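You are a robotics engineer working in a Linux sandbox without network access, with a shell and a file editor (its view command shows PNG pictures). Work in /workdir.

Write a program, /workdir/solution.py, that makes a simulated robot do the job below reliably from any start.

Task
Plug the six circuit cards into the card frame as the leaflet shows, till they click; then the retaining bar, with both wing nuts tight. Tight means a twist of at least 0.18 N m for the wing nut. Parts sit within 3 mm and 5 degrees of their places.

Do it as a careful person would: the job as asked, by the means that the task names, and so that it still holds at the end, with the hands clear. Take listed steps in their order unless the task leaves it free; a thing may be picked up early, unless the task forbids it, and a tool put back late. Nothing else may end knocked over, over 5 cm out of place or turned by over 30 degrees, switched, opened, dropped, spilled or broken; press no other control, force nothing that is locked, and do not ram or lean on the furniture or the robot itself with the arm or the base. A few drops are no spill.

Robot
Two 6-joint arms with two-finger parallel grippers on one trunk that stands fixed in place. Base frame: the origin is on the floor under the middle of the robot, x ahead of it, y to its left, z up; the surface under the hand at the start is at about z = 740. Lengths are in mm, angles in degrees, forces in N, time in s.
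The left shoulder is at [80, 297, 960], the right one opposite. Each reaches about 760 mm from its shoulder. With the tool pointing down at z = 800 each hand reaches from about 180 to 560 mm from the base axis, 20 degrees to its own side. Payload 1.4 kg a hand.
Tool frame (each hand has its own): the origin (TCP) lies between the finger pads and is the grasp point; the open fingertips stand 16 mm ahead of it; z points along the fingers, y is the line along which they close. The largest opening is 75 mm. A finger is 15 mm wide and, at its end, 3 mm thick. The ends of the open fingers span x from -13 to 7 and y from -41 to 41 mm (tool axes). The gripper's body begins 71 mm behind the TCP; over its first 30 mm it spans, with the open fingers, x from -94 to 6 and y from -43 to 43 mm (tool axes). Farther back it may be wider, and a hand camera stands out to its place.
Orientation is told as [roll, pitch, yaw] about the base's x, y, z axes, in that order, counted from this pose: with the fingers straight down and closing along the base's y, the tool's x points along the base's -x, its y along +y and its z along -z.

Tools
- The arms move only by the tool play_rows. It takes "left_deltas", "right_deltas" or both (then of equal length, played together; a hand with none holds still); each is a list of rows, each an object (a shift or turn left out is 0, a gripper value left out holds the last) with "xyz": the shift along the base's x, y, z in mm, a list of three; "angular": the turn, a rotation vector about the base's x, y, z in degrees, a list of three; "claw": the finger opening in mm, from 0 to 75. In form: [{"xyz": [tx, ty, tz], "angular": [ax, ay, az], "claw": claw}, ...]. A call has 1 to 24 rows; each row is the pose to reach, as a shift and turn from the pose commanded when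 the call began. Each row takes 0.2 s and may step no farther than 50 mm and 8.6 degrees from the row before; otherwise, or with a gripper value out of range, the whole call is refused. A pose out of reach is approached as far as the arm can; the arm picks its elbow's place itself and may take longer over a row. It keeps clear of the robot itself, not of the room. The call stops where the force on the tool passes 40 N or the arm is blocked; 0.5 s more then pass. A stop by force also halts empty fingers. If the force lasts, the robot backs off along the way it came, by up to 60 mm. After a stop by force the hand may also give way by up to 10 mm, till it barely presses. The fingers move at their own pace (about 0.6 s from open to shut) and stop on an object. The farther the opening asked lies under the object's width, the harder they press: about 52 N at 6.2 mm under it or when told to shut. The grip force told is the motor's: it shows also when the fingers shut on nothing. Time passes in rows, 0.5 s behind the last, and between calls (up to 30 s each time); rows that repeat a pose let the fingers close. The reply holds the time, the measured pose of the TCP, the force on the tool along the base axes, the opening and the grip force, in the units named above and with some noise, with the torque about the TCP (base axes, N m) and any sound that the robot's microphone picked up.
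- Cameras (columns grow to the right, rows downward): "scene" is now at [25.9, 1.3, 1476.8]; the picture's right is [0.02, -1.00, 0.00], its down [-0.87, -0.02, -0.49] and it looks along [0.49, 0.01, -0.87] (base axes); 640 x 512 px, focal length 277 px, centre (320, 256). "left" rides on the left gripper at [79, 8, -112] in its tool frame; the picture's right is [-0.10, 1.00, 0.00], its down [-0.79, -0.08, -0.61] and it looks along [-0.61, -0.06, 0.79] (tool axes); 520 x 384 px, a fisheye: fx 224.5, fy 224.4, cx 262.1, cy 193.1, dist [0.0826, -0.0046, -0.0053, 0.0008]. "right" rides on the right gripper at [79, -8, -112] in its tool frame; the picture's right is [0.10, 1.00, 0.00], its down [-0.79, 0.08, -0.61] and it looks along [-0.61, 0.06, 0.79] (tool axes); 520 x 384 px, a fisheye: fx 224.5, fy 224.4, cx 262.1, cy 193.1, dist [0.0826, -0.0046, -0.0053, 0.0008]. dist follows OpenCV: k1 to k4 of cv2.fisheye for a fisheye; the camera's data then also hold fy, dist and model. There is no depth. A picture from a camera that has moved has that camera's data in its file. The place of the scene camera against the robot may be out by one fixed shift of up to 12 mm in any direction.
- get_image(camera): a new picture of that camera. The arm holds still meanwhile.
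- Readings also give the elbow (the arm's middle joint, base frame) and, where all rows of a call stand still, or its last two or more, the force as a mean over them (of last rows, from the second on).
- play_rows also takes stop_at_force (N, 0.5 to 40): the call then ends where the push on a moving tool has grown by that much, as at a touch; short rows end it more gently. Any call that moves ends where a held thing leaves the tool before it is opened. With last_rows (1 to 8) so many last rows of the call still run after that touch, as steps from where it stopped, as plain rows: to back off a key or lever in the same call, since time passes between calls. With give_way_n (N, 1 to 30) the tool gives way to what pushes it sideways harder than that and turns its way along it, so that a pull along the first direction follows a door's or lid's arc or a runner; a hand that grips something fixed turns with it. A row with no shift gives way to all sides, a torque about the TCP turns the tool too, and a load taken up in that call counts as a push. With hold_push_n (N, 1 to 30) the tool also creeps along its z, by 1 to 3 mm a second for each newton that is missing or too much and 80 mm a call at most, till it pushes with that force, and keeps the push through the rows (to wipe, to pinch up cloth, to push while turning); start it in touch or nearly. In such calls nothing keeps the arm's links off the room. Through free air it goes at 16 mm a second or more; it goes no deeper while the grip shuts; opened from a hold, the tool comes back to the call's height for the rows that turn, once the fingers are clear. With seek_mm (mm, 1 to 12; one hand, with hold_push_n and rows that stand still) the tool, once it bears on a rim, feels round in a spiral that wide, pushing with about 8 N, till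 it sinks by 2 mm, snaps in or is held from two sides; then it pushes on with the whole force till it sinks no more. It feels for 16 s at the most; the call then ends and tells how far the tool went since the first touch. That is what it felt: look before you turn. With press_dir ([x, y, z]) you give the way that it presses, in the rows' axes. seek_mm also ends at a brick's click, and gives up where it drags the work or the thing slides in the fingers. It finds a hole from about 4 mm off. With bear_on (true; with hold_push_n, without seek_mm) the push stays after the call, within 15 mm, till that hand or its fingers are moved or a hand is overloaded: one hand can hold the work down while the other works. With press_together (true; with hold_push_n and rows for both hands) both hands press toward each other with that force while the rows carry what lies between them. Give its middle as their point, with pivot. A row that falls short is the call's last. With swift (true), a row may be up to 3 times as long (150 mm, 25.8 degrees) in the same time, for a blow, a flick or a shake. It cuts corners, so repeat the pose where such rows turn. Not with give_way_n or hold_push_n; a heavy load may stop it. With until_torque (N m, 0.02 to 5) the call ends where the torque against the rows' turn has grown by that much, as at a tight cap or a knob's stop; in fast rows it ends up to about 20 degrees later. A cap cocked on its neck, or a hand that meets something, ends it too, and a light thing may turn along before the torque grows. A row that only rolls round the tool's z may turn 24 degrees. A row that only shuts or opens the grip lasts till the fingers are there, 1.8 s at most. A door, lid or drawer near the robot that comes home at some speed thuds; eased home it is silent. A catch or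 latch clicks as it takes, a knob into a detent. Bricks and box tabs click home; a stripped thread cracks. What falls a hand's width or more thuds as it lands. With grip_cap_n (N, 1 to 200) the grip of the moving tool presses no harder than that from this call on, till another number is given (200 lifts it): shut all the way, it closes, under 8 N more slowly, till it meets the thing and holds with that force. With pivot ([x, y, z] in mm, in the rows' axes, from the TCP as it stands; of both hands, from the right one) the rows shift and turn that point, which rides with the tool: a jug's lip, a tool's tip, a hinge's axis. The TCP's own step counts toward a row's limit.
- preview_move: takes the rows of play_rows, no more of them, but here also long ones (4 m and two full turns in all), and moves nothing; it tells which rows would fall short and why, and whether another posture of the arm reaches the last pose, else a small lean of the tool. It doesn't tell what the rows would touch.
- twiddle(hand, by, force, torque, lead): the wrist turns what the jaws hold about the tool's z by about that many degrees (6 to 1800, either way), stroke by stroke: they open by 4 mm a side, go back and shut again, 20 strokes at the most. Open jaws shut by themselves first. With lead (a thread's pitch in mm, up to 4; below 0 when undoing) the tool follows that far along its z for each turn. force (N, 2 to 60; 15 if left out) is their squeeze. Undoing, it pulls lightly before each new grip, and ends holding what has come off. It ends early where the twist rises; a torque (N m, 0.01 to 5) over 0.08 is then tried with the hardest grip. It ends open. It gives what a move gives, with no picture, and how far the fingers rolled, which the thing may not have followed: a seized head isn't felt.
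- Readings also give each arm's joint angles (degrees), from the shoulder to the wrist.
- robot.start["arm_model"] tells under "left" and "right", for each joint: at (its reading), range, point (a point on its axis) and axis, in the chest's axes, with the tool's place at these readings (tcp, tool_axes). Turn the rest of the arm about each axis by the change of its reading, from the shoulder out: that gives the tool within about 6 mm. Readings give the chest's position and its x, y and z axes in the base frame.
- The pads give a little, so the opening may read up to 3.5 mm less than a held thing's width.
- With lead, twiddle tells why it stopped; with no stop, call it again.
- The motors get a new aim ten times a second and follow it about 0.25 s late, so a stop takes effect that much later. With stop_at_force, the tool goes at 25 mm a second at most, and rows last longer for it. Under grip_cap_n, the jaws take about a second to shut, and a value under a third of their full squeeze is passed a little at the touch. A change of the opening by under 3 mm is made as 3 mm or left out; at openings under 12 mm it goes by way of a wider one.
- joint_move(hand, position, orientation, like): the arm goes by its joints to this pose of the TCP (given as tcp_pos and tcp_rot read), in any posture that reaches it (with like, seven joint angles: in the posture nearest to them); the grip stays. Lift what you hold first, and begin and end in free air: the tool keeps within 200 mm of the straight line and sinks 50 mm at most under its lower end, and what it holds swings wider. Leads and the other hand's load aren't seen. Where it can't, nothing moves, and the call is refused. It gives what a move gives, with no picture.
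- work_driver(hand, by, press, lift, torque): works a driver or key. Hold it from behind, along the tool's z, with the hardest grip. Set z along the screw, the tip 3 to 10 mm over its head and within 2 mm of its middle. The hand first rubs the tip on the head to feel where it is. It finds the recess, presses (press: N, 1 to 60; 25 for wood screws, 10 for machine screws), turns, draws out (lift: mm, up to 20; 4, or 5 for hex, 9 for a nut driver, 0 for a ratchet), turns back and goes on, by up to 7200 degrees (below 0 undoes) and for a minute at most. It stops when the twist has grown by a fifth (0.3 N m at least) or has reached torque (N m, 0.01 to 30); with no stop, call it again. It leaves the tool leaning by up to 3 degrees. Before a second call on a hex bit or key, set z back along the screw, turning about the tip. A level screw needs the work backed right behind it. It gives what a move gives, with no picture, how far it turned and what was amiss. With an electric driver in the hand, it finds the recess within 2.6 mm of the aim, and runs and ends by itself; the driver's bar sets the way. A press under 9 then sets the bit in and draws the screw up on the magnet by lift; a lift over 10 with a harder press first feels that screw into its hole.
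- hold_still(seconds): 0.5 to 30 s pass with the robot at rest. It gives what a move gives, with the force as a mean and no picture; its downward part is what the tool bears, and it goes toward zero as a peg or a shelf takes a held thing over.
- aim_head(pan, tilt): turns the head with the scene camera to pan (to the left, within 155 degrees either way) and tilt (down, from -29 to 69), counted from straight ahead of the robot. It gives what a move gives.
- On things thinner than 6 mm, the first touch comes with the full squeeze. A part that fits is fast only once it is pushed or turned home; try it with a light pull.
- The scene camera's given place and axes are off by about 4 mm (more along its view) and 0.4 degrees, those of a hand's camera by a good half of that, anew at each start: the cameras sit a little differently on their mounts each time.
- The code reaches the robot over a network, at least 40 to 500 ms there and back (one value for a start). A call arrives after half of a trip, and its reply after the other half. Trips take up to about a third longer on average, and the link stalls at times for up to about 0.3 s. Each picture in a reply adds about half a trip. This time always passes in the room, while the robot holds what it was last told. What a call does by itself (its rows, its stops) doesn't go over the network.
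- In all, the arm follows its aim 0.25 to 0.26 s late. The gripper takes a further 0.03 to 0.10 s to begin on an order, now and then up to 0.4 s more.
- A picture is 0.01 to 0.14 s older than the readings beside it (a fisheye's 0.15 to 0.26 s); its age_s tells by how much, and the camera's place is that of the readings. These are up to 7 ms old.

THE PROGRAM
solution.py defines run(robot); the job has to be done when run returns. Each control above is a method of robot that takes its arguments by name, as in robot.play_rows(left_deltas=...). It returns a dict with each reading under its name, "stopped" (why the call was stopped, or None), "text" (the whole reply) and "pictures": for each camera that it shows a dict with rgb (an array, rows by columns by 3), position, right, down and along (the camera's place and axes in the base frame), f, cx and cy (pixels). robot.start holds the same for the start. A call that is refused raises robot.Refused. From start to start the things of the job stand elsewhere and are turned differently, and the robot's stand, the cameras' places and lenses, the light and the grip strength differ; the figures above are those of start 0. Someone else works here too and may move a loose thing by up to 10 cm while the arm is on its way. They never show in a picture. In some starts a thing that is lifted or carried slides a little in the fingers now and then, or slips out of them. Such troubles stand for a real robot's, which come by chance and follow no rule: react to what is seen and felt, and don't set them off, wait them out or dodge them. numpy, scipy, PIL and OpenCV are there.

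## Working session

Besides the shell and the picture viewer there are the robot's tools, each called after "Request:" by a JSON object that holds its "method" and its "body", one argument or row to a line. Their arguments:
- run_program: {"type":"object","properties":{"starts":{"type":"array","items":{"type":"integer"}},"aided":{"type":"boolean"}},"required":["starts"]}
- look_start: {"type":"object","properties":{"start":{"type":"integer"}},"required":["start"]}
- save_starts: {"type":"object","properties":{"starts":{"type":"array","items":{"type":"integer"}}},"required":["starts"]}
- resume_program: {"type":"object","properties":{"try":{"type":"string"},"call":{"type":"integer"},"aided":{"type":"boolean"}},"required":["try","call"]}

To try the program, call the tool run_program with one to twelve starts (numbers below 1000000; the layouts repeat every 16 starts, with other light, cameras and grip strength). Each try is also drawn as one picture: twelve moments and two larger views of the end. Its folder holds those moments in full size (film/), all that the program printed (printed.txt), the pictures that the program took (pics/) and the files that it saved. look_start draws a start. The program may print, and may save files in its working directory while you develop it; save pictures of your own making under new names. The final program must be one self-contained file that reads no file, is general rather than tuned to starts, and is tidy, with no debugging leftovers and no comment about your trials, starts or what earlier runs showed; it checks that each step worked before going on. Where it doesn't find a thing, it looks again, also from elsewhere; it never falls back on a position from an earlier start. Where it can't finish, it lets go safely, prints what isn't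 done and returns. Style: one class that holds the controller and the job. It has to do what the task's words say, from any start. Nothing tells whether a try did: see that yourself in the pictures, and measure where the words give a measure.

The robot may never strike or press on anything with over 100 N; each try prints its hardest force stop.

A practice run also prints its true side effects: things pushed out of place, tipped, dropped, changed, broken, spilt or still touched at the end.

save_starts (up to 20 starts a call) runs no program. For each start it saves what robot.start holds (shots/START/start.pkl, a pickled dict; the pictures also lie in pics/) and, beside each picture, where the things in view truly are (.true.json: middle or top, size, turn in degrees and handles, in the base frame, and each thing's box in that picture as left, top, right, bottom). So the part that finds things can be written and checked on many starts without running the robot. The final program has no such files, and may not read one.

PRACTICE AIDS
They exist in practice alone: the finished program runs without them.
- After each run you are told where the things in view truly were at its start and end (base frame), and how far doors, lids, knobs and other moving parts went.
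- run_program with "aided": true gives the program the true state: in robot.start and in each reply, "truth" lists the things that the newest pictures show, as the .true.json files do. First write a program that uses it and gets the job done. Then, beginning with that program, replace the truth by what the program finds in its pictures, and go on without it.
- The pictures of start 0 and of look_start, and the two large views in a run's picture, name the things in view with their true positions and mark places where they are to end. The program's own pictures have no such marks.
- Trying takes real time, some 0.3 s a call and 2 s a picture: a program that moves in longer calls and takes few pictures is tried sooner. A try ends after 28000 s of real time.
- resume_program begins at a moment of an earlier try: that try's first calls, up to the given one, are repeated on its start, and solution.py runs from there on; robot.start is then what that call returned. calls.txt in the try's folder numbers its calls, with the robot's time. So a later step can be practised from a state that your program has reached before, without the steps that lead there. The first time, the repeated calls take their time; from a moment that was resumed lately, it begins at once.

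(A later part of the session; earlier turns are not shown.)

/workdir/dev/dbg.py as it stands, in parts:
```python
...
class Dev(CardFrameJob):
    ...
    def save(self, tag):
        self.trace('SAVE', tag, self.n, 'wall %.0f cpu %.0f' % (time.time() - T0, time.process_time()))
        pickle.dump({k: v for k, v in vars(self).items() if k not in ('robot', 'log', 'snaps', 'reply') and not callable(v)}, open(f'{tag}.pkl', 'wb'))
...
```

```bash
cd /workdir && cat src/25_search.py src/60_survey.py && ls runs/051_start211 && ls runs/051_start211/pics | head -20
```

```text
def edge_maps(image, free, long=False):
    """How much each pixel looks like an edge, for eight directions of the edge's normal.

    Long straight edges count only if asked for, and then a pixel to either side as well.
    """
    down, across = np.gradient(np.log(cv2.GaussianBlur(image, (0, 0), 0.8) + 15), axis=(0, 1))
    maps, lines = [], 0
    for angle in np.arange(24) * np.pi / 24:
        c, s = np.cos(angle), np.sin(angle)
        slope = norm(c * across + s * down, axis=2) - 0.7 * norm(c * down - s * across, axis=2)
        slope = np.maximum(slope, 0).astype(np.float32)
        maps.append(slope ** 2 / (slope ** 2 + 0.06 ** 2))
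        end = np.round((-13 * s, 13 * c)).astype(int)
        line = cv2.line(np.zeros((27, 27), np.uint8), 13 - end, 13 + end, 1)
        lines = np.maximum(lines, cv2.morphologyEx(maps[-1], cv2.MORPH_OPEN, line))
    if long:
        return np.array([cv2.dilate(m, np.ones((3, 3))) for m in maps[::3]]) * free
    return np.maximum(np.array(maps[::3]) - 0.8 * cv2.dilate(lines, np.ones((2, 2))), 0) * free


def directions(normals):
    return np.round(np.arctan2(normals[:, 1], normals[:, 0]) * 8 / np.pi).astype(int) % 8


def silhouette(view, model, seen):
    """Pixels and normals of the edges that part a model from what lies behind it."""
    _, pixels, normals = visible_edges(view, model, seen)
    inside = [cast(model, inv(seen)[:3, 3], rays_of(view, pixels + side * normals) @ seen[:3, :3])[1] >= 0
              for side in (-0.8, 0.8)]
    return pixels[inside[0] != inside[1]], normals[inside[0] != inside[1]]


def likely_places(view, camera, model, rests, middle, half):
    """Places on a level plane where a small thing's outline shows, as (score, point), best first."""
    colours, valid, points = plan_view(view, camera, middle, half, 1.0)
    maps = [cv2.GaussianBlur(m, (0, 0), 0.8) for m in edge_maps(colours, cv2.erode(valid, np.ones((5, 5))))]
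    above = Bag(focal=np.array([1e3, 1e3]), centre=np.array([24.0, 24.0]), dist=None,
                free=np.ones((49, 49), np.float32))
    from_above = pose((0, 0, 1e3), np.array([[0, 1, 0], [1, 0, 0], [0, 0, -1]]))
    score = 0
    for rest in rests:
        pixels, normals = silhouette(above, model, from_above @ rest)
        kernels = np.zeros((8, 49, 49), np.float32)
        np.add.at(kernels, (directions(normals), *np.round(pixels.T[::-1]).astype(int)), 1 / len(pixels))
        score = np.maximum(score, sum(cv2.filter2D(m, -1, k) for m, k in zip(maps, kernels)))
    peaks = (score == cv2.dilate(score, np.ones((31, 31)))) & (score > 0.05)
    return sorted(zip(score[peaks].tolist(), points[peaks]), key=lambda place: -place[0])


def outline_scores(view, maps, model, camera, where, shifts):
    """How well the picture shows a model's outline, for each of some small shifts of it."""
    pixels, normals = silhouette(view, model, inv(camera) @ where)
    middle = carry(where, model.points.mean(0))
    moves = project(view, carry(inv(camera), middle + shifts)) - project(view, carry(inv(camera), middle))
    columns, rows = np.round(pixels + moves[:, None]).astype(int).T
    found = maps[directions(normals)[:, None], rows.clip(0, maps.shape[1] - 1), columns.clip(0, maps.shape[2] - 1)]
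    return found.sum(0) / (len(pixels) + 12)


def best_rest(views, model, rests, spot):
    """Which of some resting poses near a spot the pictures show: its score and its fit."""
    maps = [edge_maps(view.image, view.free) for view, _ in views]
    shifts = np.array(list(product(range(-14, 15), range(-14, 15), [0])), float)
    trials = []
    for rest in rests:
        scores = [outline_scores(view, m, model, camera, shifted(rest, spot), shifts).reshape(29, 29)
                  for (view, camera), m in zip(views, maps)]
        total = np.mean([score + cv2.dilate(score, np.ones((3, 3))) for score in scores], 0) / 2
        trials.append((total.max(), shifted(rest, spot + shifts[total.argmax()])))
    fits = []
    for score, where in sorted(trials, key=lambda trial: -trial[0])[:6]:
        spread = spread_about(inv(where) @ pose(carry(where, model.points.mean(0))), [5, 5, 1, 4, 4, 10])
        fits.append((score, fit_edges([(view, inv(camera)) for view, camera in views], model, where,
                                      spread, (3, 3, 2))))
    return max(fits, key=lambda fit: 2 * fit[0] + fit[1].quality)

    # -------------------------------------------------------------- finding things

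    def overview(self, names=LANDMARKS):
        """Find large things with the head camera, the arms being out of its way."""
        sides = {'frame': 0, 'card board': 230, 'clamp board': -250}
        scores = dict.fromkeys(names, 0.0)
        for pan, tilt in ((0, 60), (20, 55), (-20, 55), (0, 69)):
            self.call('aim_head', pan=pan, tilt=tilt)
            view = view_of(self.call('get_image', camera='scene')['pictures']['scene'])
            for name in [name for name in names if scores[name] < 0.42]:
                model = self.model(name)
                height = 30 if name == 'frame' else BOARD_TOP
                rough = match(view, view.pose, model, flat(430, sides[name], TABLE), height,
                              190, 230, range(0, 360, 12), 5)[0][1]
                score, where = max((match(view, view.pose, model, rough @ flat(0, 0, 0, flip), height,
                                          190, 25, range(-9, 10, 3), 3.5)[0] for flip in (0, 180)),
                                   key=lambda result: result[0])
                self.trace('overview', name, score, where[:2, 3], yaw_of(where))
                if score > scores[name]:
                    self.relocate(name, where)
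                    scores[name] = score
            if min(scores.values()) > 0.42:
                return
        if min(scores.values()) < 0.25:
            raise RuntimeError(f'the {min(scores, key=scores.get)} is not to be seen')

    def in_sight(self, hand, tool, spot):
        """Whether the robot's own trunk leaves a spot free to the camera of a hand at this pose."""
        return distance(np.linspace((tool @ self.mount(hand))[:3, 3], spot, 20)[:-1], pose(), self.walls) > 0

    def vantage(self, hand, spot, yaw, height, least_lean=0):
        """A reachable pose at about this height from which the camera has a spot in view."""
        points, blocks = self.outline(hand), self.obstacles()
        heading = rot_z(yaw)[:, 0]
        inward = -rot_z(bearing_of(hand, spot))[:, 0]
        for back, ahead, lean in sorted(product(range(0, 300, 20), range(0, 130, 20), range(least_lean, 31, 10)),
                                        key=lambda choice: np.dot(choice, (1, 1.1, 3))):
            place = np.array([spot[0] + ahead, spot[1], height]) + back * inward + (30 - 2.0 * lean) * heading
            view = aim(place, yaw, lean)
            if (room_left(hand, view) > 6 and clearance(hand, points, view, blocks) > 18
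                    and self.in_sight(hand, view, spot)):
                return view
        return None

    def survey(self):
        """Find the frame and the boards, then look closely with the hands."""
        for hand, arm in self.arms.items():
            self.follow(hand, np.linspace(arm_joints(hand, arm.goal), arm_joints(hand, parking(hand)), 14)[1:])
        self.overview()
        boards = np.array([self.where(name)[:3, 3] for name in LANDMARKS[1:]])
        self.front, self.back, self.side = boards[:, 0].min() - 200, boards[:, 0].mean() + 235, boards[1, 1] - 200
        self.walls = [block(pose(), (self.back, 1200), (-900, 900), (0, TABLE + 270)),
                      block(pose(), (0, 900), (-1000, self.side), (0, TABLE + 110)),
                      block(pose(), (-150, 70), (-110, 110), (0, 1500)),
                      block(pose(), (-150, 155), (-425, 425), (0, 855))]
        self.walls += [block(pose(), (-10, 110), (245 * s, 355 * s), (0, 1000)) for s in (-1, 1)]

    def inspect(self, hand, name, turn=0.0, height=930.0, spot=(0, 0, 0), lean=0):
        """Look at a large thing from above; if it isn't there, find it again."""
        for other_side in (0, 0, 30, -30, 60):
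            place = carry(self.where(name), spot)
            yaw = bearing_of(hand, place) + turn + other_side
            lookout = self.vantage(hand, place, yaw, height, lean)
            if lookout is None:
                continue
            self.travel(hand, lookout)
            view = self.look(hand)
            if name in view.sighted or self.regain(view, name):
                return view
            self.park()
            self.overview([name])
        raise RuntimeError(f'the {name} cannot be made out')

    def regain(self, view, name):
        """Search a picture widely for a large thing that has been moved."""
        model = self.model(name)
        seen = self.scan(view, name, model, 125, range(-42, 43, 6))
        found = fit_edges([(view.beyond, np.eye(4))], model, seen, [10] * 3 + [4] * 3, (12, 6, 3))
        self.trace('regain', name, found)
        if found.quality < 0.6 or found.count < 200:
            return False
        self.relocate(name, self.camera(view) @ found.pose)
        return self.sight(view, name)

    def face_frame(self):
        """Tell the frame's ends apart: the sockets' dark slits run out toward the red panel."""
        lead = 0.0
        for turn in (0, 50, -50):
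            view = self.inspect('left', 'frame', turn)
            model, seen = self.model('frame'), inv(self.camera(view)) @ self.where('frame')
            for x in SLOTS:
                front, rear = (colours_at(view.beyond, model, seen, [(x, s * y, SOCKET_TOP) for y in range(20, 33)])
                               for s in (-1, 1))
                if min(len(front), len(rear)) > 4:
                    lead += np.log((rear[:, 1].mean() + 5) / (front[:, 1].mean() + 5))
            self.trace('facing', lead)
            if abs(lead) > 1.2:
                break
        if lead < 0:
            self.state[STATE['frame'][2]] += 180
            self.unsettle('frame', 1, 0.2)

    def free_holders(self, but=None):
        """The poses in which a card can be stood in an empty holder."""
        card = skin(card_solids('unknown'), 6)
        blocks = blocks_of(self.load_of('card board', but), pose())
        holders = [flat(*place, BOARD_TOP, yaw) for place, yaw in product(HOLDERS, (0, 180))]
        return [holder for holder in holders if not blocks or distance(card, holder, blocks) > 10]

    def sort_cards(self):
        """Tell which card stands in which holder, and which way it faces."""
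        colours = [name for name, part in self.riders('card board').items() if not part.loose]
        places = [self.parts[colour].pose[:2, 3] for colour in colours]
        shades, faces = [[] for _ in places], [{-1: [], 1: []} for _ in places]
        model = model_of(self.bodies['card board'] + [
            solid for place in places for solid in placed(card_solids('unknown'), flat(*place, BOARD_TOP))])
        for side in (1, -1):
            board = self.where('card board')
            turn = wrap(yaw_of(board) + 90 * (1 + side) - bearing_of('left', board[:3, 3]))
            view = self.inspect('left', 'card board', np.clip(turn, -80, 80), 925, (20 * side, -30, 0), 20)
            seen = inv(self.camera(view)) @ self.where('card board')
            wood = np.median(colours_at(view.beyond, model, seen, list(product(
                range(-70, 71, 10), (-140, -35, -25, 90, 130), [BOARD_TOP]))), 0)
            view.beyond.image = view.image * (COLOURS['wood'][:3] / wood).astype(np.float32)
            for k, (x, y) in enumerate(places):
                shades[k] += list(colours_at(view.beyond, model, seen, list(product(
                    [x + 6 * side], y + np.arange(-20, 21, 2), [BOARD_TOP + 72]))))
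                faces[k][side] += list(colours_at(view.beyond, model, seen, list(product(
                    [x + 3 * side], y + np.arange(-30, 31, 1.5), BOARD_TOP + np.arange(30, 46, 1.5)))))
        looks = opponent(np.array([np.median(shade or [COLOURS['unknown'][:3]], 0) for shade in shades]))
        known = opponent(np.array([COLOURS[colour][:3] for colour in colours]) * SHADE)
        costs = norm((known[:, None] - looks) * (0.7, 1, 1), axis=2)
        for colour, k in zip(colours, linear_sum_assignment(costs)[1]):
            ahead, behind = (studded(faces[k][side]) for side in (1, -1))
            self.trace('card', colour, k, costs[:, k], ahead, behind, len(faces[k][1]), len(faces[k][-1]), len(shades[k]))
            self.parts[colour] = card_part(colour, 'card board', flat(
                *places[k], BOARD_TOP, 0 if ahead > behind else 180) @ CARD_SLOUCH)
before bar.pkl
before black.pkl
before blue.pkl
before green.pkl
before red.pkl
before white.pkl
before yellow.pkl
calls.txt
film
film.png
pics
printed.txt
snaps.pkl
solution.py
trace.txt
000_left.json
000_left.png
000_right.json
000_right.png
000_scene.json
000_scene.png
005_scene.json
005_scene.png
007_scene.json
007_scene.png
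009_scene.json
009_scene.png
011_scene.json
011_scene.png
015_right.json
015_right.png
022_left.json
022_left.png
025_left.json
025_left.png
```

```bash
cd /workdir && cat src/00_head.py src/04_const.py src/05_const.py src/30_models.py
```

```text
"""Plugs six circuit cards into the card frame, lays the retaining bar on and tightens the wing nuts.

The arms are soft and their readings are off, so every step is steered by fitting solid models
of the things to the hand cameras' pictures. Poses are 4 x 4 matrices in millimetres; angles
are in degrees.
"""
from contextlib import suppress
from functools import lru_cache
from itertools import product
from types import SimpleNamespace as Bag

import cv2
import numpy as np
from numpy.linalg import norm
from scipy.optimize import linear_sum_assignment
from scipy.spatial.transform import Rotation

# The robot.
SIDE = {'left': 1, 'right': -1}
DOWN = np.diag([-1.0, 1.0, -1.0])
FINGERTIP, WRIST = 15.1, (-44, 0, -166.3)
HAND_CORNERS = np.array([(x, s * y, z) for s in (-1, 1) for x, y, z in (
    (0, 37.5, 0), (0, 54, -52), (88, 2, -125), (-38, 45, -38), (-89, 53, -58))])
JOINT_LOW = np.array([-146.0, -86.0, 22.0, -86.0, 10.0, -116.0])
JOINT_HIGH = np.array([170.0, 116.0, 170.0, 86.0, 170.0, 116.0])
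JOINT_STIFFNESS = np.array([80.0, 80.0, 80.0, 10.0, 10.0, 10.0])   # N m per radian
JOINT_FRICTION = np.array([0.29, 0.76, 0.43, 0.39, 0.45, 0.35])    # degrees that a joint trails
JOINT_DROOP = np.array([0.0, 0.12, 0.08, 0.0, 0.0, 0.0])
JOINT_BACKLASH = np.array([0.15, 0.0, 0.0, 0.0, 0.05, 0.05])
JOINT_SAG = np.array([0.0, 0.09, 0.16, 0.5, 0.1, 0.0])             # degrees per N m
JOINT_PLAY = np.array([0.15, 0.12, 0.15, 0.18, 0.18, 0.15])

# Where each arm's errors and each large thing's place lie in the filter's state.
STATE = {'left': np.arange(24), 'right': np.arange(24, 48), 'frame': np.arange(48, 51),
         'card board': np.arange(51, 54), 'clamp board': np.arange(54, 57)}
LANDMARKS = ('frame', 'card board', 'clamp board')

# Red, green, blue as a lit top face shows them, and how far off that may be.
COLOURS = {
    'unknown': (128, 115, 100, 150), 'mat': (125, 112, 105, 35), 'wood': (235, 180, 112, 35),
    'table': (195, 130, 85, 45),
    'strip': (205, 152, 98, 40), 'steel': (160, 147, 130, 110), 'plate': (175, 160, 135, 80),
    'panel': (170, 45, 32, 35), 'board': (170, 112, 62, 30), 'socket': (85, 125, 75, 25),
    'guide': (48, 38, 34, 22), 'hole': (20, 20, 15, 25), 'finger': (60, 50, 46, 30),
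    'card': (225, 148, 70, 35), 'yellow': (250, 200, 50, 35),
    'blue': (85, 115, 190, 30), 'red': (225, 55, 45, 35), 'white': (250, 240, 220, 35),
    'green': (65, 165, 70, 35), 'black': (70, 60, 58, 45)}
SHADE = (0.66, 0.54, 0.43)   # the same for an upright face, as shares of that

# The leaflet: the handles' colours from slot 1 to slot 6.
LEAFLET = ('yellow', 'blue', 'red', 'white', 'green', 'black')

# The things, each measured from the middle of its foot.
TABLE, BOARD_TOP, HOLDER_TOP = 740.0, 10.0, 25.7
SLOTS, SLOT_PITCH = (-90.0, -54.0, -18.0, 18.0, 54.0, 90.0), 36.0
STUDS = (-118.0, 118.0)
SOCKET_TOP, GUIDE_TOP, POST_TOP, STUD_TOP = 38.7, 76.2, 109.9, 127.0
CARD_HOME, CARD_TAB, CARD_SHOULDER, CARD_TOP = 29.8, 8.0, 65.8, 77.8
CARD_HANDLE, CARD_OPENING, BAR_OPENING = (0.0, 0.0, 71.5), 66, 36
HOLDERS = tuple(product((50.0, 0.0, -50.0), (-90.0, 30.0)))
BAR_THICKNESS = 7.0
NUT_MIDDLE, NUT_WINGS, NUT_OPENING = (0.0, 0.0, 9.0), (0.0, 0.0, 12.0), 46
HEADINGS = np.arange(0, 360, 10)
IMPOSSIBLE = 100.0   # the cost of a way that cannot be gone
BENCH_MIDDLE, FRAME_DRAW = (400.0, 0.0, TABLE), 33.0
TIGHT = 0.35   # N m over the twist of a nut that runs freely
NUTS = ('first wing nut', 'second wing nut')
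NUT_LOOSE, NUT_SEAT, PITCH = STUD_TOP - 5.3, POST_TOP + BAR_THICKNESS, 0.8

# ------------------------------------------------------------------ the things

def finger_solids(hand, opening):
    """Both fingers in the tool's frame."""
    solids = []
    for side in (-1, 1):
        short = (side == 1) == (hand == 'left')
        sections = [(15.1, 5.9, -4.5, 0.0, 2.8), (-14.1, 7.6, -29.3, 0.4, 6.7),
                    (-50.9, 7.4, -52.5, 1.6, 22.3) if short else (-56.8, 7.9, -62.0, 0.8, 24.2),
                    (-68.0, 7.9, -70.0, 1.6, 23.5)]
        rings = [[(x, side * (opening / 2 + y), z)
                  for x, y in ((near, inner), (near, outer), (far, outer), (far, inner))]
                 for z, near, far, inner, outer in sections]
        solids += [loft(a, b, 'finger') for a, b in zip(rings, rings[1:])]
    return solids


def hide(view, solids, seen, margin=3):
    """Mark what the solids cover in the picture as not to be used."""
    covered = np.zeros(view.free.shape, np.uint8)
    for solid in solids:
        steps = np.linspace(0, 1, 6)[:, None]
        points = np.vstack([a + (b - a) * steps for a, b, *_ in solid.edges])
        outline = cv2.convexHull(np.round(project(view, carry(seen, points))).astype(np.int32))
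        cv2.fillConvexPoly(covered, outline, 1)
    view.free[cv2.dilate(covered, np.ones((2 * margin + 1,) * 2, np.uint8)) > 0] = 0


def gripper_body(opening):
    reach = max(opening / 2 + 27, 47)
    return [box((-90, 12), (-reach, reach), (-80, -66), 'finger'),
            box((-90, 8), (-47, 47), (-105, -75), 'finger'),
            box((-80, -5), (-36, 36), (-190, -100), 'finger')]


def frame_solids():
    """The card frame: x runs from slot 1 to slot 6, the red panel faces -y."""
    def level(xs, ys, z):
        return [(xs[i], ys[j], z) for i, j in ((0, 0), (1, 0), (1, 1), (0, 1))]

    solids = [blind(box((-150, 150), (-85, 85), (-1, 0), 'mat')),
              box((-127.2, 127.2), (-60.6, 60.5), (4, 27.6), 'plate'),
              box((-126.5, 126.5), (-61.4, -60.6), (4.5, 27), 'panel'),
              box((-107.8, 107.8), (-55.9, 55.9), (27.6, 30.7), 'board')]
    for x in SLOTS:
        solids += [box((x - 5, x + 5), (-34, 34), (30.7, 38.7), 'socket'),
                   box((x - 1.44, x + 1.44), (-34.2, 16.6), (38.6, 38.72), 'hole')]
        for s in (-1, 1):
            ys = (34 * s, 43 * s)
            solids += [box((x - 4.87, x + 4.87), ys, (30.7, 69.9), 'guide'),
                       loft(level((x - 4.6, x + 4.6), (39.5 * s, 43 * s), 69.9),
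                            level((x - 4.6, x + 4.6), (42.8 * s, 43 * s), 73.2), 'guide')]
            solids += [loft(level((x + 1.2 * t, x + 4.87 * t), ys, 69.9),
                            level((x + 4 * t, x + 4.87 * t), ys, GUIDE_TOP), 'guide') for t in (-1, 1)]
    for x in STUDS:
        solids += [loft(ring(x, 0, 27.6, 6, 6), ring(x, 0, POST_TOP, 6, 6), 'steel'),
                   rod(x, 0, (POST_TOP, STUD_TOP - 2), 2.4, 'steel'),
                   rod(x, 0, (STUD_TOP - 2, STUD_TOP), 2.4, 'steel', 1.4)]
    return solids


def card_solids(colour):
    """A card: its parts face +x, its contact tab lies toward -y."""
    return [box((-0.8, 0.8), (-38, 38), (CARD_TAB, CARD_SHOULDER), 'card'),
            box((-0.8, 0.8), (-31.7, 15.9), (0, CARD_TAB), 'card'),
            box((-5.8, 5.9), (-25.8, 25.8), (CARD_SHOULDER, CARD_TOP), colour)]


CARD_SLOUCH = pose((-0.2, 0, 0), rot_y(2.0))   # how a card leans in its holder


def studded(colours):
    """The share of a card's face that its blue parts take up; a middling one if little shows."""
    if len(colours) < 60:
        return 0.05
    blueness = np.log((np.array(colours)[:, 2] + 8) / (np.array(colours)[:, 0] + 8))
    return np.mean(blueness > np.percentile(blueness, 25) + 0.6)


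def board_solids(mat_ends):
    return [blind(box((-110, mat_ends), (-170, 185), (-1, 0), 'mat')),
            box((-85, 85), (-155, 155), (0, BOARD_TOP), 'wood')]


def card_board_solids():
    return board_solids(110) + [
        box((x + 1.5 * s, x + 9 * s), (y - 33, y + 33), (BOARD_TOP, HOLDER_TOP), 'strip')
        for x, y in HOLDERS for s in (-1, 1)]


def clamp_board_solids():
    return (board_solids(-10) + [blind(box((50, 130), (-170, 185), (-1, 0), 'table'))]
            + [box((-65, -5.2), (y - 4.8, y + 4.8), (BOARD_TOP, 22), 'strip') for y in (-90, 90)]
            + [rod(40, y, (BOARD_TOP, 18.3), 1.8, 'strip') for y in (-80, 20)])


def bar_solids():
    half = [(128, 7), (126, 9), (-126, 9), (-128, 7)]
    return ([prism(half + [(x, -y) for x, y in half[::-1]], 0, BAR_THICKNESS, 'steel')]
            + [rod(x, 0, (BAR_THICKNESS - 0.1, BAR_THICKNESS + 0.02), 2.95, 'hole') for x in STUDS])


def nut_solids():
    """A wing nut: z runs along its thread, x along its wings."""
    wing = ((6, 1.6), (15.9, 6.9), (15.5, 17.4), (11.9, 19), (8.7, 18.2), (5.4, 9.6))
    return ([rod(0, 0, (0, 9.3), 6.4, 'steel'), rod(0, 0, (-0.02, 9.32), 2.85, 'hole')]
            + [loft(*([(s * x, y, z) for x, z in wing] for y in (-2, 2)), 'steel') for s in (-1, 1)])


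def resting(solids, rotation):
    """The pose in which a turned thing rests on the level plane z = 0, centred over the origin."""
    corners = np.vstack([solid.corners for solid in solids])
    middle = rotation @ (corners.min(0) + corners.max(0)) / 2
    return pose((-middle[0], -middle[1], -(corners @ rotation[2]).min()), rotation)


def nut_rests():
    """The ways in which a nut may lie or stand on the table or a board, or lean on its edge."""
    solids = nut_solids()
    ways = [(tilt, 0, height) for tilt in (90, 115, 0) for height in (0, BOARD_TOP)]
    return [raised(resting(solids, rot_z(yaw) @ rot_x(tilt) @ rot_z(roll)), height)
            for tilt, roll, height in ways + [(74, -22, 0), (74, 22, 0), (66, 0, 0)]
            for yaw in range(0, 360 if tilt else 180, 15)]


def tilt_of(a):
    return np.degrees(np.arccos(np.clip(a[2, 2], -1, 1)))


def levelled(where):
    """A nut that seems to lie nearly level does lie level, on the side of its hub."""
    miss = 90 - tilt_of(where)
    if not -17 < miss < 6:
        return where
    return turned(where, miss * unit(np.cross((0, 0, 1), where[:3, 2])), carry(where, NUT_MIDDLE))


def squared(held, axis):
    """A part's pose in the tool's frame once the jaws have centred it and lined up one of its axes, if any."""
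    if axis is None:
        return held
    across = held[:3, axis] * np.sign(held[1, axis])
    held = turned(held, np.degrees(np.cross(across, (0, 1, 0))), (0, 0, 10))
    return shifted(held, (0, -held[1, 3], 0))


def lean_for(held, tilt):
    """The lean of the tool at which a held part comes nearest to a tilt: (miss, lean)."""
    return min((abs(tilt_of(aim((0, 0, 0), 0, lean) @ held) - tilt), lean) for lean in range(-35, 46, 5))


def purchase(held, faces):
    """The share of a held part's worse-held face that lies between the finger pads."""
    x, _, z = np.moveaxis(carry(held, faces), -1, 0)
    depth = FINGERTIP + 0.5 - z
    return ((depth > 0) & (x < 5.9) & (x > -4.5 - 0.85 * depth)).mean(1).min()


def pinch(point, yaw, lean, depth):
    """A grip on a point, in its thing's frame, with the fingertips reaching `depth` below it."""
    along = FINGERTIP - (depth - 5.2 * abs(np.sin(np.radians(lean)))) / np.cos(np.radians(lean))
    return aim(point, yaw, lean) @ pose((-0.3, 0, -along))




# What the job knows of a part: what bears it and its pose there, how it is fitted, and how it is gripped.

def card_part(colour, support, where):
    return Bag(solids=card_solids(colour), on=support, pose=where, plain=colour in LEAFLET, loose=False,
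               spacing=2.0, least_quality=0.45, good_quality=0.72, at_rest=[0.7, 1.5, 0.2, 0.2, 1, 0.5],
               axis=1, widths=(47.5, 55.5), opening=CARD_OPENING, leeway=(1.5, 1.2), settle=0, squeeze=200,
               origin=None, stopover=None, handle=(0, 0, 74),
               ends=[list(product((-4, 0, 4), [25.8 * s], (68, 71, 74, 77))) for s in (-1, 1)])


def bar_part(support, where):
    return Bag(solids=bar_solids(), on=support, pose=where, plain=False, loose=False,
               spacing=1.5, least_quality=0.45, good_quality=0.62, at_rest=[2, 2, 0.2, 0.2, 0.1, 1],
               axis=1, widths=(14, 22), opening=BAR_OPENING, leeway=(1.8, 1.2), settle=0, squeeze=200,
               origin=None, flip=0)


def nut_part(support, where):
    level = inv(where) @ pose(carry(where, NUT_MIDDLE))
    return Bag(solids=nut_solids(), on=support, pose=where, plain=False, loose=True,
               spacing=1.3, least_quality=0.42, good_quality=0.59,
               at_rest=spread_about(level, [2, 2, 0.3, 1, 1, 3]),
               axis=0, widths=(27.5, 36), opening=NUT_OPENING, leeway=(2.0, 2.4), settle=1.5, squeeze=25,
               origin=None, handle=NUT_WINGS,
               ends=[list(product([15.7 * s], (-1.5, 1.5), range(8, 17, 2))) for s in (-1, 1)])


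def fallen(part):
    """The same part as one that lies about, held in place by nothing."""
    middle = np.vstack([solid.corners for solid in part.solids]).mean(0)
    part.at_rest = spread_about(inv(part.pose) @ pose(carry(part.pose, middle)), [2, 2, 1.5, 2, 2, 2])
    part.plain, part.loose, part.least_quality = False, True, 0.38
    return part
```

```bash
cd /workdir && cat src/50_core.py src/80_job.py
```

```text
class CardFrameJob:
    """The controller of both arms, what it knows of the bench, and the job itself."""

    def __init__(self, robot):
        self.robot = robot
        self.random = np.random.default_rng(0)
        self.state, self.doubt = np.zeros(57), np.eye(57) * 1e4
        self.arms = {hand: Bag(lead=np.zeros(6), trim=np.zeros(6), adrift=False) for hand in SIDE}
        self.note(robot.start)
        spread = np.r_[[1.5] * 6, 0.4 * JOINT_SAG + 0.01, JOINT_PLAY, [0.4] * 3, [0.25] * 3]
        for hand, arm in self.arms.items():
            self.state[STATE[hand][6:12]] = JOINT_SAG
            self.doubt[STATE[hand], STATE[hand]] = spread ** 2
            arm.command, arm.looked_at = arm.read, arm.joints
            arm.mount = self.camera_mount(hand, view_of(robot.start['pictures'][hand]))
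            arm.goal = self.tool(hand)
        self.bodies = {'frame': frame_solids(), 'card board': card_board_solids(),
                       'clamp board': clamp_board_solids()}
        self.parts = {colour: card_part('unknown', 'card board', flat(*holder, BOARD_TOP))
                      for colour, holder in zip(LEAFLET, HOLDERS)}
        self.parts['bar'] = bar_part('clamp board', flat(-35, 0, 22, 90))
        self.to_do, self.last_seen = [*LEAFLET, 'bar', *NUTS], {}
        self.walls, self.front, self.back, self.side = [], None, None, None
        self.busy, self.laps, self.setbacks, self.losses = None, 0, 0, 0
        self.limit = 3600  # DEV

    # -------------------------------------------------------------- readings

    def call(self, name, **arguments):
        try:
            reply = getattr(self.robot, name)(**arguments)
        except self.robot.Refused as refusal:
            raise RuntimeError(f'{name} is refused: {refusal}') from refusal
        self.note(reply)
        return reply

    def note(self, reply):
        for hand, arm in self.arms.items():
            if hand + '_tcp_pos' in reply:
                turn = Rotation.from_euler('xyz', reply[hand + '_tcp_rot'], degrees=True)
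                arm.read = pose(reply[hand + '_tcp_pos'], turn.as_matrix() @ DOWN)
                arm.joints = arm_joints(hand, arm.read)
                arm.opening, arm.torque = reply[hand + '_gripper_width'], reply[hand + '_torque']

    def camera_mount(self, hand, view):
        """Where a hand's camera truly sits, told by the fingers in its picture."""
        arm = self.arms[hand]
        backdrop = blind(box((-400, 300), (-400, 400), (150, 151), 'mat'))
        fingers = model_of([backdrop] + finger_solids(hand, arm.opening), 1.5)
        view.free[245:] = 0
        given = inv(arm.read) @ view.pose
        found = fit_edges([(view, inv(given))], fingers, np.eye(4), [2.3] * 3 + [0.25] * 3)
        return inv(found.pose) @ given

    def play_kept(self, hand, joints):
        """How much of the play seen at the last look still holds at these joint angles."""
        return np.exp(-((joints - self.arms[hand].looked_at) / 12) ** 2)

    def bias(self, hand, joints):
        """True joint angles less those that the motors read."""
        offset, sag, play, _ = self.state[STATE[hand]].reshape(4, 6)
        return (offset + sag * weight_torques(hand, joints) + play * self.play_kept(hand, joints)
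                - JOINT_BACKLASH * self.arms[hand].lead)

    def tool(self, hand):
        """The best guess at where the tool truly is."""
        joints = self.arms[hand].joints
        return arm_pose(hand, joints + self.bias(hand, joints))

    def room(self, hand, tool):
        """The room left at a pose as the motors will read it, which is what the robot goes by."""
        joints = arm_joints(hand, tool)
        return room_left(hand, arm_pose(hand, joints - self.bias(hand, joints)))

    def mount(self, hand):
        return nudge(self.state[STATE[hand][18:]]) @ self.arms[hand].mount

    def where(self, name):
        """The pose of a hand, a large thing or a part, in the base frame."""
        if name in SIDE:
            return self.tool(name)
        if name in LANDMARKS:
            x, y, yaw = self.state[STATE[name]]
            return flat(x, y, TABLE, yaw)
        if name == 'table':
            return pose((0, 0, TABLE))
        return self.where(self.parts[name].on) @ self.parts[name].pose

    def attach(self, name, support, where=None):
        """From now on the part rides with `support`."""
        where = self.where(name) if where is None else where
        self.parts[name].on, self.parts[name].pose = support, inv(self.where(support)) @ where

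    def riders(self, support):
        return {name: part for name, part in self.parts.items() if part.on == support}

    def load_of(self, support, but=None):
        """The solids of the parts that ride with `support`, in its frame."""
        return [solid for name, part in self.riders(support).items() if name != but
                for solid in placed(part.solids, part.pose)]

    # -------------------------------------------------------------- seeing

    def unsettle(self, name, mm, degrees):
        """Allow that a large thing has moved by about this much."""
        self.doubt[STATE[name], STATE[name]] += np.square([mm, mm, degrees])

    def relocate(self, name, where):
        index = STATE[name]
        self.state[index] = *where[:2, 3], yaw_of(where)
        self.doubt[index, :] = self.doubt[:, index] = 0
        self.unsettle(name, 8, 3)

    def model(self, name):
        """A large thing with what it bears; shiny loose parts serve as occluders only."""
        solids = list(self.bodies[name])
        for part in self.riders(name).values():
            solids += [s if part.plain else blind(s) for s in placed(part.solids, part.pose)]
        return model_of(solids)

    def look(self, hand):
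        """Take a picture with a hand's camera and learn from the large things in it."""
        arm = self.arms[hand]
        view = view_of(self.call('get_image', camera=hand)['pictures'][hand])
        view.hand, view.sighted = hand, set()
        self.screen(view)

        play, kept = STATE[hand][12:18], self.play_kept(hand, arm.joints)
        self.state[play] *= kept
        self.doubt[play, :] *= kept[:, None]
        self.doubt[:, play] *= kept
        self.doubt[play, play] += JOINT_PLAY ** 2 * (1.5 - kept ** 2)
        arm.looked_at = arm.joints
        for name in sorted(LANDMARKS, key=lambda n: norm(self.where(n)[:2, 3] - arm.read[:2, 3])):
            self.unsettle(name, 0.2, 0.05)
            self.sight(view, name)
        return view

    def screen(self, view):
        """Mask the gripper's body; `view.beyond` also masks the fingers and what they hold."""
        hand = view.hand
        opening, seen = self.arms[hand].opening, inv(self.mount(hand))
        hide(view, gripper_body(opening), seen)
        view.beyond = Bag(**{**vars(view), 'free': view.free.copy()})
        hide(view.beyond, finger_solids(hand, opening), seen, 2)
        hide(view.beyond, self.load_of(hand), seen, 4)

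    def camera(self, view):
        return self.tool(view.hand) @ self.mount(view.hand)

    def expected(self, view, name):
        """How a large thing should appear, and how that changes with the filter's state."""
        hand, joints = view.hand, self.arms[view.hand].joints
        where, tool = self.where(name), self.tool(hand)

        def into_thing(origin, axes):
            to_thing = where[:3, :3].T
            lever = np.radians(np.cross(axes.T, where[:3, 3] - origin)).T
            return np.block([[to_thing @ axes, to_thing @ lever], [np.zeros((3, 3)), to_thing @ axes]])

        by_joint = -into_thing(tool[:3, 3], np.eye(3)) @ arm_jacobian(hand, joints)
        jacobian = np.zeros((6, len(self.state)))
        jacobian[:, STATE[hand]] = np.hstack([by_joint, by_joint * weight_torques(hand, joints),
                                              by_joint, -into_thing(tool[:3, 3], tool[:3, :3])])
        jacobian[:, STATE[name]] = into_thing(where[:3, 3], np.eye(3))[:, [0, 1, 5]]
        return inv(self.camera(view)) @ where, jacobian

    def sight(self, view, name):
        """Fit a large thing near where it is expected and correct the filter by it."""
        seen, jacobian = self.expected(view, name)
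        if norm(seen[:3, 3]) > 520:
            return False
        model = self.model(name)
        spread = jacobian @ self.doubt @ jacobian.T
        loose = 4 * spread + np.diag([1.0] * 3 + [0.1] * 3)
        if np.trace(spread[:3, :3]) > 40:
            found = self.wide_fit(view, name, model, seen, loose)
        else:
            found = fit_edges([(view.beyond, np.eye(4))], model, seen, loose, (8, 4, 3))
        miss = step_of(inv(seen) @ found.pose)
        noise = 5 * found.spread + np.diag([0.01] * 3 + [0.001] * 3)
        surprise = miss @ np.linalg.solve(spread + noise, miss)
        self.trace('sight', name, found, miss, surprise)
        if found.count < 120 or found.quality < (0.47 if surprise < 10 else 0.55):
            return False
        if surprise > 40:
            self.unsettle(name, 4, 1.5)
            spread = jacobian @ self.doubt @ jacobian.T
            if miss @ np.linalg.solve(spread + noise, miss) > 90:
                return False
        gain = self.doubt @ jacobian.T @ np.linalg.inv(spread + noise)
        self.state += gain @ miss
        self.doubt -= gain @ jacobian @ self.doubt
        self.doubt = (self.doubt + self.doubt.T) / 2
        view.sighted.add(name)
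        return True

    def wide_fit(self, view, name, model, seen, spread):
        """Fit a large thing whose place is in doubt; the frame's slots look alike, so it is also tried a slot on."""
        def fit(start):
            return fit_edges([(view.beyond, np.eye(4))], model, start, spread, prior=seen)

        def worth(result):
            return (result.quality - 0.5) * result.count

        found = fit(self.scan(view, name, model, 48, (-4, -2, 0, 2, 4)))
        for step in (-SLOT_PITCH, SLOT_PITCH) if name == 'frame' else ():
            other = fit(found.pose @ pose((step, 0, 0)))
            while other.quality > 0.5 and worth(other) > worth(found) + 30:
                self.trace('ALIAS', found, other)
                found, other = other, fit(other.pose @ pose((step, 0, 0)))
        return found

    def scan(self, view, name, model, reach, turns):
        """The best match for a large thing within `reach` of its place, in the camera's frame."""
        camera = self.camera(view)
        best = match(view.beyond, camera, model, self.where(name), 25, 160, reach, turns, 3.0)[0]
        return inv(camera) @ best[1]

    def whim(self):
        """A random extra cost after mishaps or many laps, so that another way gets its turn."""
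        return self.random.uniform(0, 1.5 * self.setbacks + 0.5 * self.losses + 0.2 * max(self.laps - 2, 0))

    def trace(self, *things):
        pass

    def refit(self, view, name, spread, spans=(8, 4, 3), nudges=()):
        """Fit a part in a picture, from its believed pose and from nudged ones.

        The pose found is in the frame of what bears the part.
        """
        part, where = self.parts[name], self.where(name)
        around = placed(finger_solids(view.hand, self.arms[view.hand].opening + 1),
                        inv(where) @ self.tool(view.hand))
        for other in (*LANDMARKS, view.hand):
            if norm(self.where(other)[:2, 3] - where[:2, 3]) < 260:
                around += placed(self.bodies.get(other, []) + self.load_of(other, but=name),
                                 inv(where) @ self.where(other))
        around = [blind(solid) for solid in around]
        views = [(view, inv(self.camera(view)) @ self.where(part.on))]
        found = max((fit_edges(views, model_of(part.solids + placed(around, inv(step)), part.spacing, shy=4),
                               part.pose @ step, spread, spans, part.pose)
                     for step in (np.eye(4), *nudges)), key=lambda fit: fit.quality)
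        self.trace('refit', name, found, step_of(inv(part.pose) @ found.pose))
        return found


    # -------------------------------------------------------------- the job

    def in_hand(self, name):
        return name in self.parts and self.parts[name].on in SIDE

    def forget(self, name):
        """Give up the belief where a part is; what still hangs in the fingers is set down."""
        if name not in self.parts:
            return
        part = self.parts[name]
        if self.in_hand(name) and self.arms[part.on].opening > 2.5:
            part.widths = (2.5, 75)
            self.set_down(name, part.origin.support, part.origin.pose, part.origin.grip)
        place = self.where(name)[:3, 3]
        board = self.nearest_board(place)
        self.last_seen[name] = board, carry(inv(self.where(board)), place)
        del self.parts[name]
        if part.on in SIDE:
            self.grip(part.on, part.opening)
            self.glide(part.on, raised(self.tool(part.on), 25))

    def find(self, name):
        """Search for a part, first where it was last seen."""
        def near():
            board, place = self.last_seen[name]
            return carry(self.where(board), place)

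        if name in NUTS:
            return self.find_nut(name, near() if name in self.last_seen else None)
        self.inspect(nearest_hand(near()), self.last_seen[name][0], height=950)
        self.find_fallen(name, near())

    def put_back(self, name):
        """Return a held part to where it was taken from."""
        if self.in_hand(name):
            part = self.parts[name]
            self.trace('PUT BACK')
            if name in LEAFLET and not part.loose:
                self.shelve(name, flat(*part.origin.pose[:2, 3], BOARD_TOP, yaw_of(part.origin.pose)))
                self.sort_cards()
            else:
                self.set_down(name, part.origin.support, part.origin.pose, part.origin.grip)

    def start_over(self, name):
        """Put a held part back; one that lies about has to be made out anew."""
        part = self.parts.get(name)
        if part and part.loose and part.on in LANDMARKS[1:]:
            return self.forget(name)
        self.put_back(name)

    def abandon(self, name):
        """Free the hand of a part: put it back, or else lower it onto what lies below."""
        with suppress(RuntimeError, LookupError):
            self.put_back(name)
        if self.in_hand(name):
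            hand = self.parts[name].on
            points, blocks, tool = self.outline(hand), self.obstacles(), self.tool(hand)
            while clearance(hand, points, tool, blocks) > 1:
                tool = raised(tool, -2)
            with suppress(RuntimeError, LookupError):
                self.glide(hand, tool)
            self.let_go(name, self.nearest_board(tool[:3, 3]))
            fallen(self.parts[name])

    def persist(self, step, name):
        """Repeat a step, finding its part again or taking it anew as needed; says whether it was done."""
        self.setbacks, self.losses, remedy = 0, 0, self.start_over
        for lap in range(14):
            self.laps = lap
            try:
                if remedy:
                    remedy(name)
                remedy = None
                if name not in self.parts:
                    self.find(name)
                if step(name):
                    return True
            except LookupError as trouble:
                print(f'Looking again: {trouble}.')
                self.trace('LOST', repr(trouble))
                self.losses, remedy = self.losses + 1, self.forget
            except RuntimeError as trouble:
                print(f'Setback: {trouble}.')
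                self.trace('SETBACK', repr(trouble))
                self.setbacks += 1
                if remedy != self.forget:
                    remedy = None if self.setbacks % 2 else self.start_over
            if self.setbacks > 4 or self.losses > 6:
                break
        self.abandon(name)
        return False

    def prepare(self):
        self.survey()
        self.inspect('right', 'frame')
        self.face_frame()
        self.bring_studs_in_reach()
        self.sort_cards()

    def assemble(self):
        """The cards, the bar, the nuts; a part that fails gets a second turn after the others of its kind."""
        for step, names in ((self.plug_card, LEAFLET), (self.lay_bar, ('bar',)), (self.fasten, NUTS)):
            for name in names * 2:
                if name in self.to_do: self.save('before ' + name)  # DEV
                if name in self.to_do and self.persist(step, name):
                    self.to_do.remove(name)
            if any(name in self.to_do for name in names):
                return

    def work(self):
        """Do the whole job, or as much of it as can be done, and end with empty hands out of the way."""
        try:
            self.prepare()
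            self.assemble()
        except Exception as trouble:
            print(f'Stopping: {trouble}.')
            import traceback; self.trace(traceback.format_exc())  # DEV
        for name in self.to_do:
            with suppress(RuntimeError, LookupError):
                self.abandon(name)
        with suppress(RuntimeError, LookupError):
            self.park()
        missing = ', '.join(f'{name} card' if name in LEAFLET else name for name in self.to_do)
        print(f'Not in place: {missing}.' if missing else 'All cards, the bar and both nuts are in place.')
```

```bash
cd /workdir && python3 -c "
from PIL import Image
a=[Image.open('runs/051_start211/pics/%03d_scene.png'%i) for i in (5,7,9,11)]
m=Image.new('RGB',(1280,1024))
for k,i in enumerate(a): m.paste(i,((k%2)*640,(k//2)*512))
m.save('tmp/m.png')"; grep -n "def match" -A40 src/20_vision.py; grep -n "def plan_view" -A22 src/20_vision.py; ls dev shots | head -150 | tr '\n' ' '
```

```text
272:def match(view, camera, model, guess, height, size, reach, turns, pitch):
273-    """Correlate the model's looks with the picture over level shifts and turns about the vertical.
274-
275-    `size` is the template's radius on the plane `height` above the guess. Returns
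276-    (score, pose) for each turn, best first.
277-    """
278-    middle = guess[:3, 3] + (0, 0, height)
279-    image, valid, points = plan_view(view, camera, middle, size + reach, pitch)
280-    image = opponent(image) * valid[..., None]
281-    rim = round((size + reach) / pitch) - round(size / pitch)
282-    inner = points[rim:len(points) - rim, rim:len(points) - rim]
283-    results = []
284-
285-    def slide(big, small):
286-        return cv2.matchTemplate(big, np.ascontiguousarray(small, np.float32), cv2.TM_CCORR)
287-
288-    for turn in turns:
289-        trial = pose(guess[:3, 3], rot_z(turn) @ guess[:3, :3])
290-        eye = carry(inv(trial), camera[:3, 3])
291-        colour, doubt, which = paint(model, eye, unit(carry(inv(trial), inner.reshape(-1, 3)) - eye))
292-        mask = ((which >= 0) * np.minimum(1, (45 / doubt) ** 2)).reshape(inner.shape[:2])
293-        looks = opponent(cv2.GaussianBlur(colour.reshape(inner.shape), (0, 0), 0.6))
294-        count = np.maximum(slide(valid, mask), 1e-3)
295-        cross, image_power = slide(image, looks * mask[..., None]), slide((image ** 2).sum(2), mask)
296-        looks_power = slide(valid, (looks ** 2).sum(2) * mask)
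297-        for c in range(3):
298-            image_sum = slide(np.ascontiguousarray(image[..., c]), mask)
299-            looks_sum = slide(valid, looks[..., c] * mask)
300-            cross -= image_sum * looks_sum / count
301-            image_power -= image_sum ** 2 / count
302-            looks_power -= looks_sum ** 2 / count
303-        share = count / max(mask.sum(), 1e-3)
304-        score = cross / np.sqrt(np.maximum(image_power * looks_power, 1e-3 * count ** 2))
305-        score *= np.clip(share / 0.7, 0, 1) ** 0.5
306-        i, j = np.unravel_index(score.argmax(), score.shape)
307-        results.append((float(score[i, j]), pose(((i - rim) * pitch, (j - rim) * pitch, 0)) @ trial))
308-    return sorted(results, key=lambda result: -result[0])
309-
310-
311-def colours_at(view, model, seen, points):
312-    """The colours of those points of a model that show in the picture."""
256:def plan_view(view, camera, middle, half, pitch):
257-    """The picture laid out on a level plane round `middle`: colours, validity and plane points."""
258-    ticks = np.arange(-round(half / pitch), round(half / pitch) + 1) * pitch
259-    points = np.stack(np.broadcast_arrays(ticks[:, None], ticks[None, :], 0.0), -1) + middle
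260-    pixels = project(view, carry(inv(camera), points))
261-    coarse = pitch * view.focal[0] / norm(camera[:3, 3] - middle)
262-    image = cv2.GaussianBlur(view.image, (0, 0), max(0.45 * coarse, 0.3))
263-    return sample(image, pixels), (sample(view.free, pixels) > 0.99).astype(np.float32), points
264-
265-
266-def opponent(colours):
267-    """Brightness and two stressed colour differences, which shading alters little."""
268-    r, g, b = np.moveaxis(np.log(colours + 12.0), -1, 0)
269-    return np.stack([(r + g + b) / 3, 2.5 * (r - g), 1.5 * (g - b)], -1).astype(np.float32)
270-
271-
272-def match(view, camera, model, guess, height, size, reach, turns, pitch):
273-    """Correlate the model's looks with the picture over level shifts and turns about the vertical.
274-
275-    `size` is the template's radius on the plane `height` above the guess. Returns
276-    (score, pose) for each turn, best first.
277-    """
278-    middle = guess[:3, 3] + (0, 0, height)
dev: base.py body.py body2.py body3.py body4.py body5.py build.py c1.py c2.py c3.py d1.py d2.py d3.py d4.py d5.py d6.py d7.py d8.py dbg.py e1.py e2.py e3.py e4.py e40.py e41.py e42.py e43.py e5.py ed.py f1.py f2.py f3.py g0.py g1.py g10.py g11.py g12.py g13.py g14.py g15.py g9.py k1.py kin.py kin0.py lay.py lib.py mk.sh mont.py nutdata.py o1.py o2.py off.py q1.py q2.py q3.py q4.py q5.py q6.py q7.py q8.py rp.py s.sh s1.py t.sh truth.py v1.py v2.py v3.py v4.py w1.py w2.py w3.py w4.py w5.py w6.py w7.py w8.py x1.py x10.py x11.py x2.py x3.py x4.py x41.py x42.py x43.py x44.py x45.py x46.py x47.py x48.py x5.py x6.py x7.py x8.py x9.py xall.py xnuts.py xshort.py  shots: 0 1 10 11 12 13 14 15 2 3 4 5 6 7 8 9 
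```

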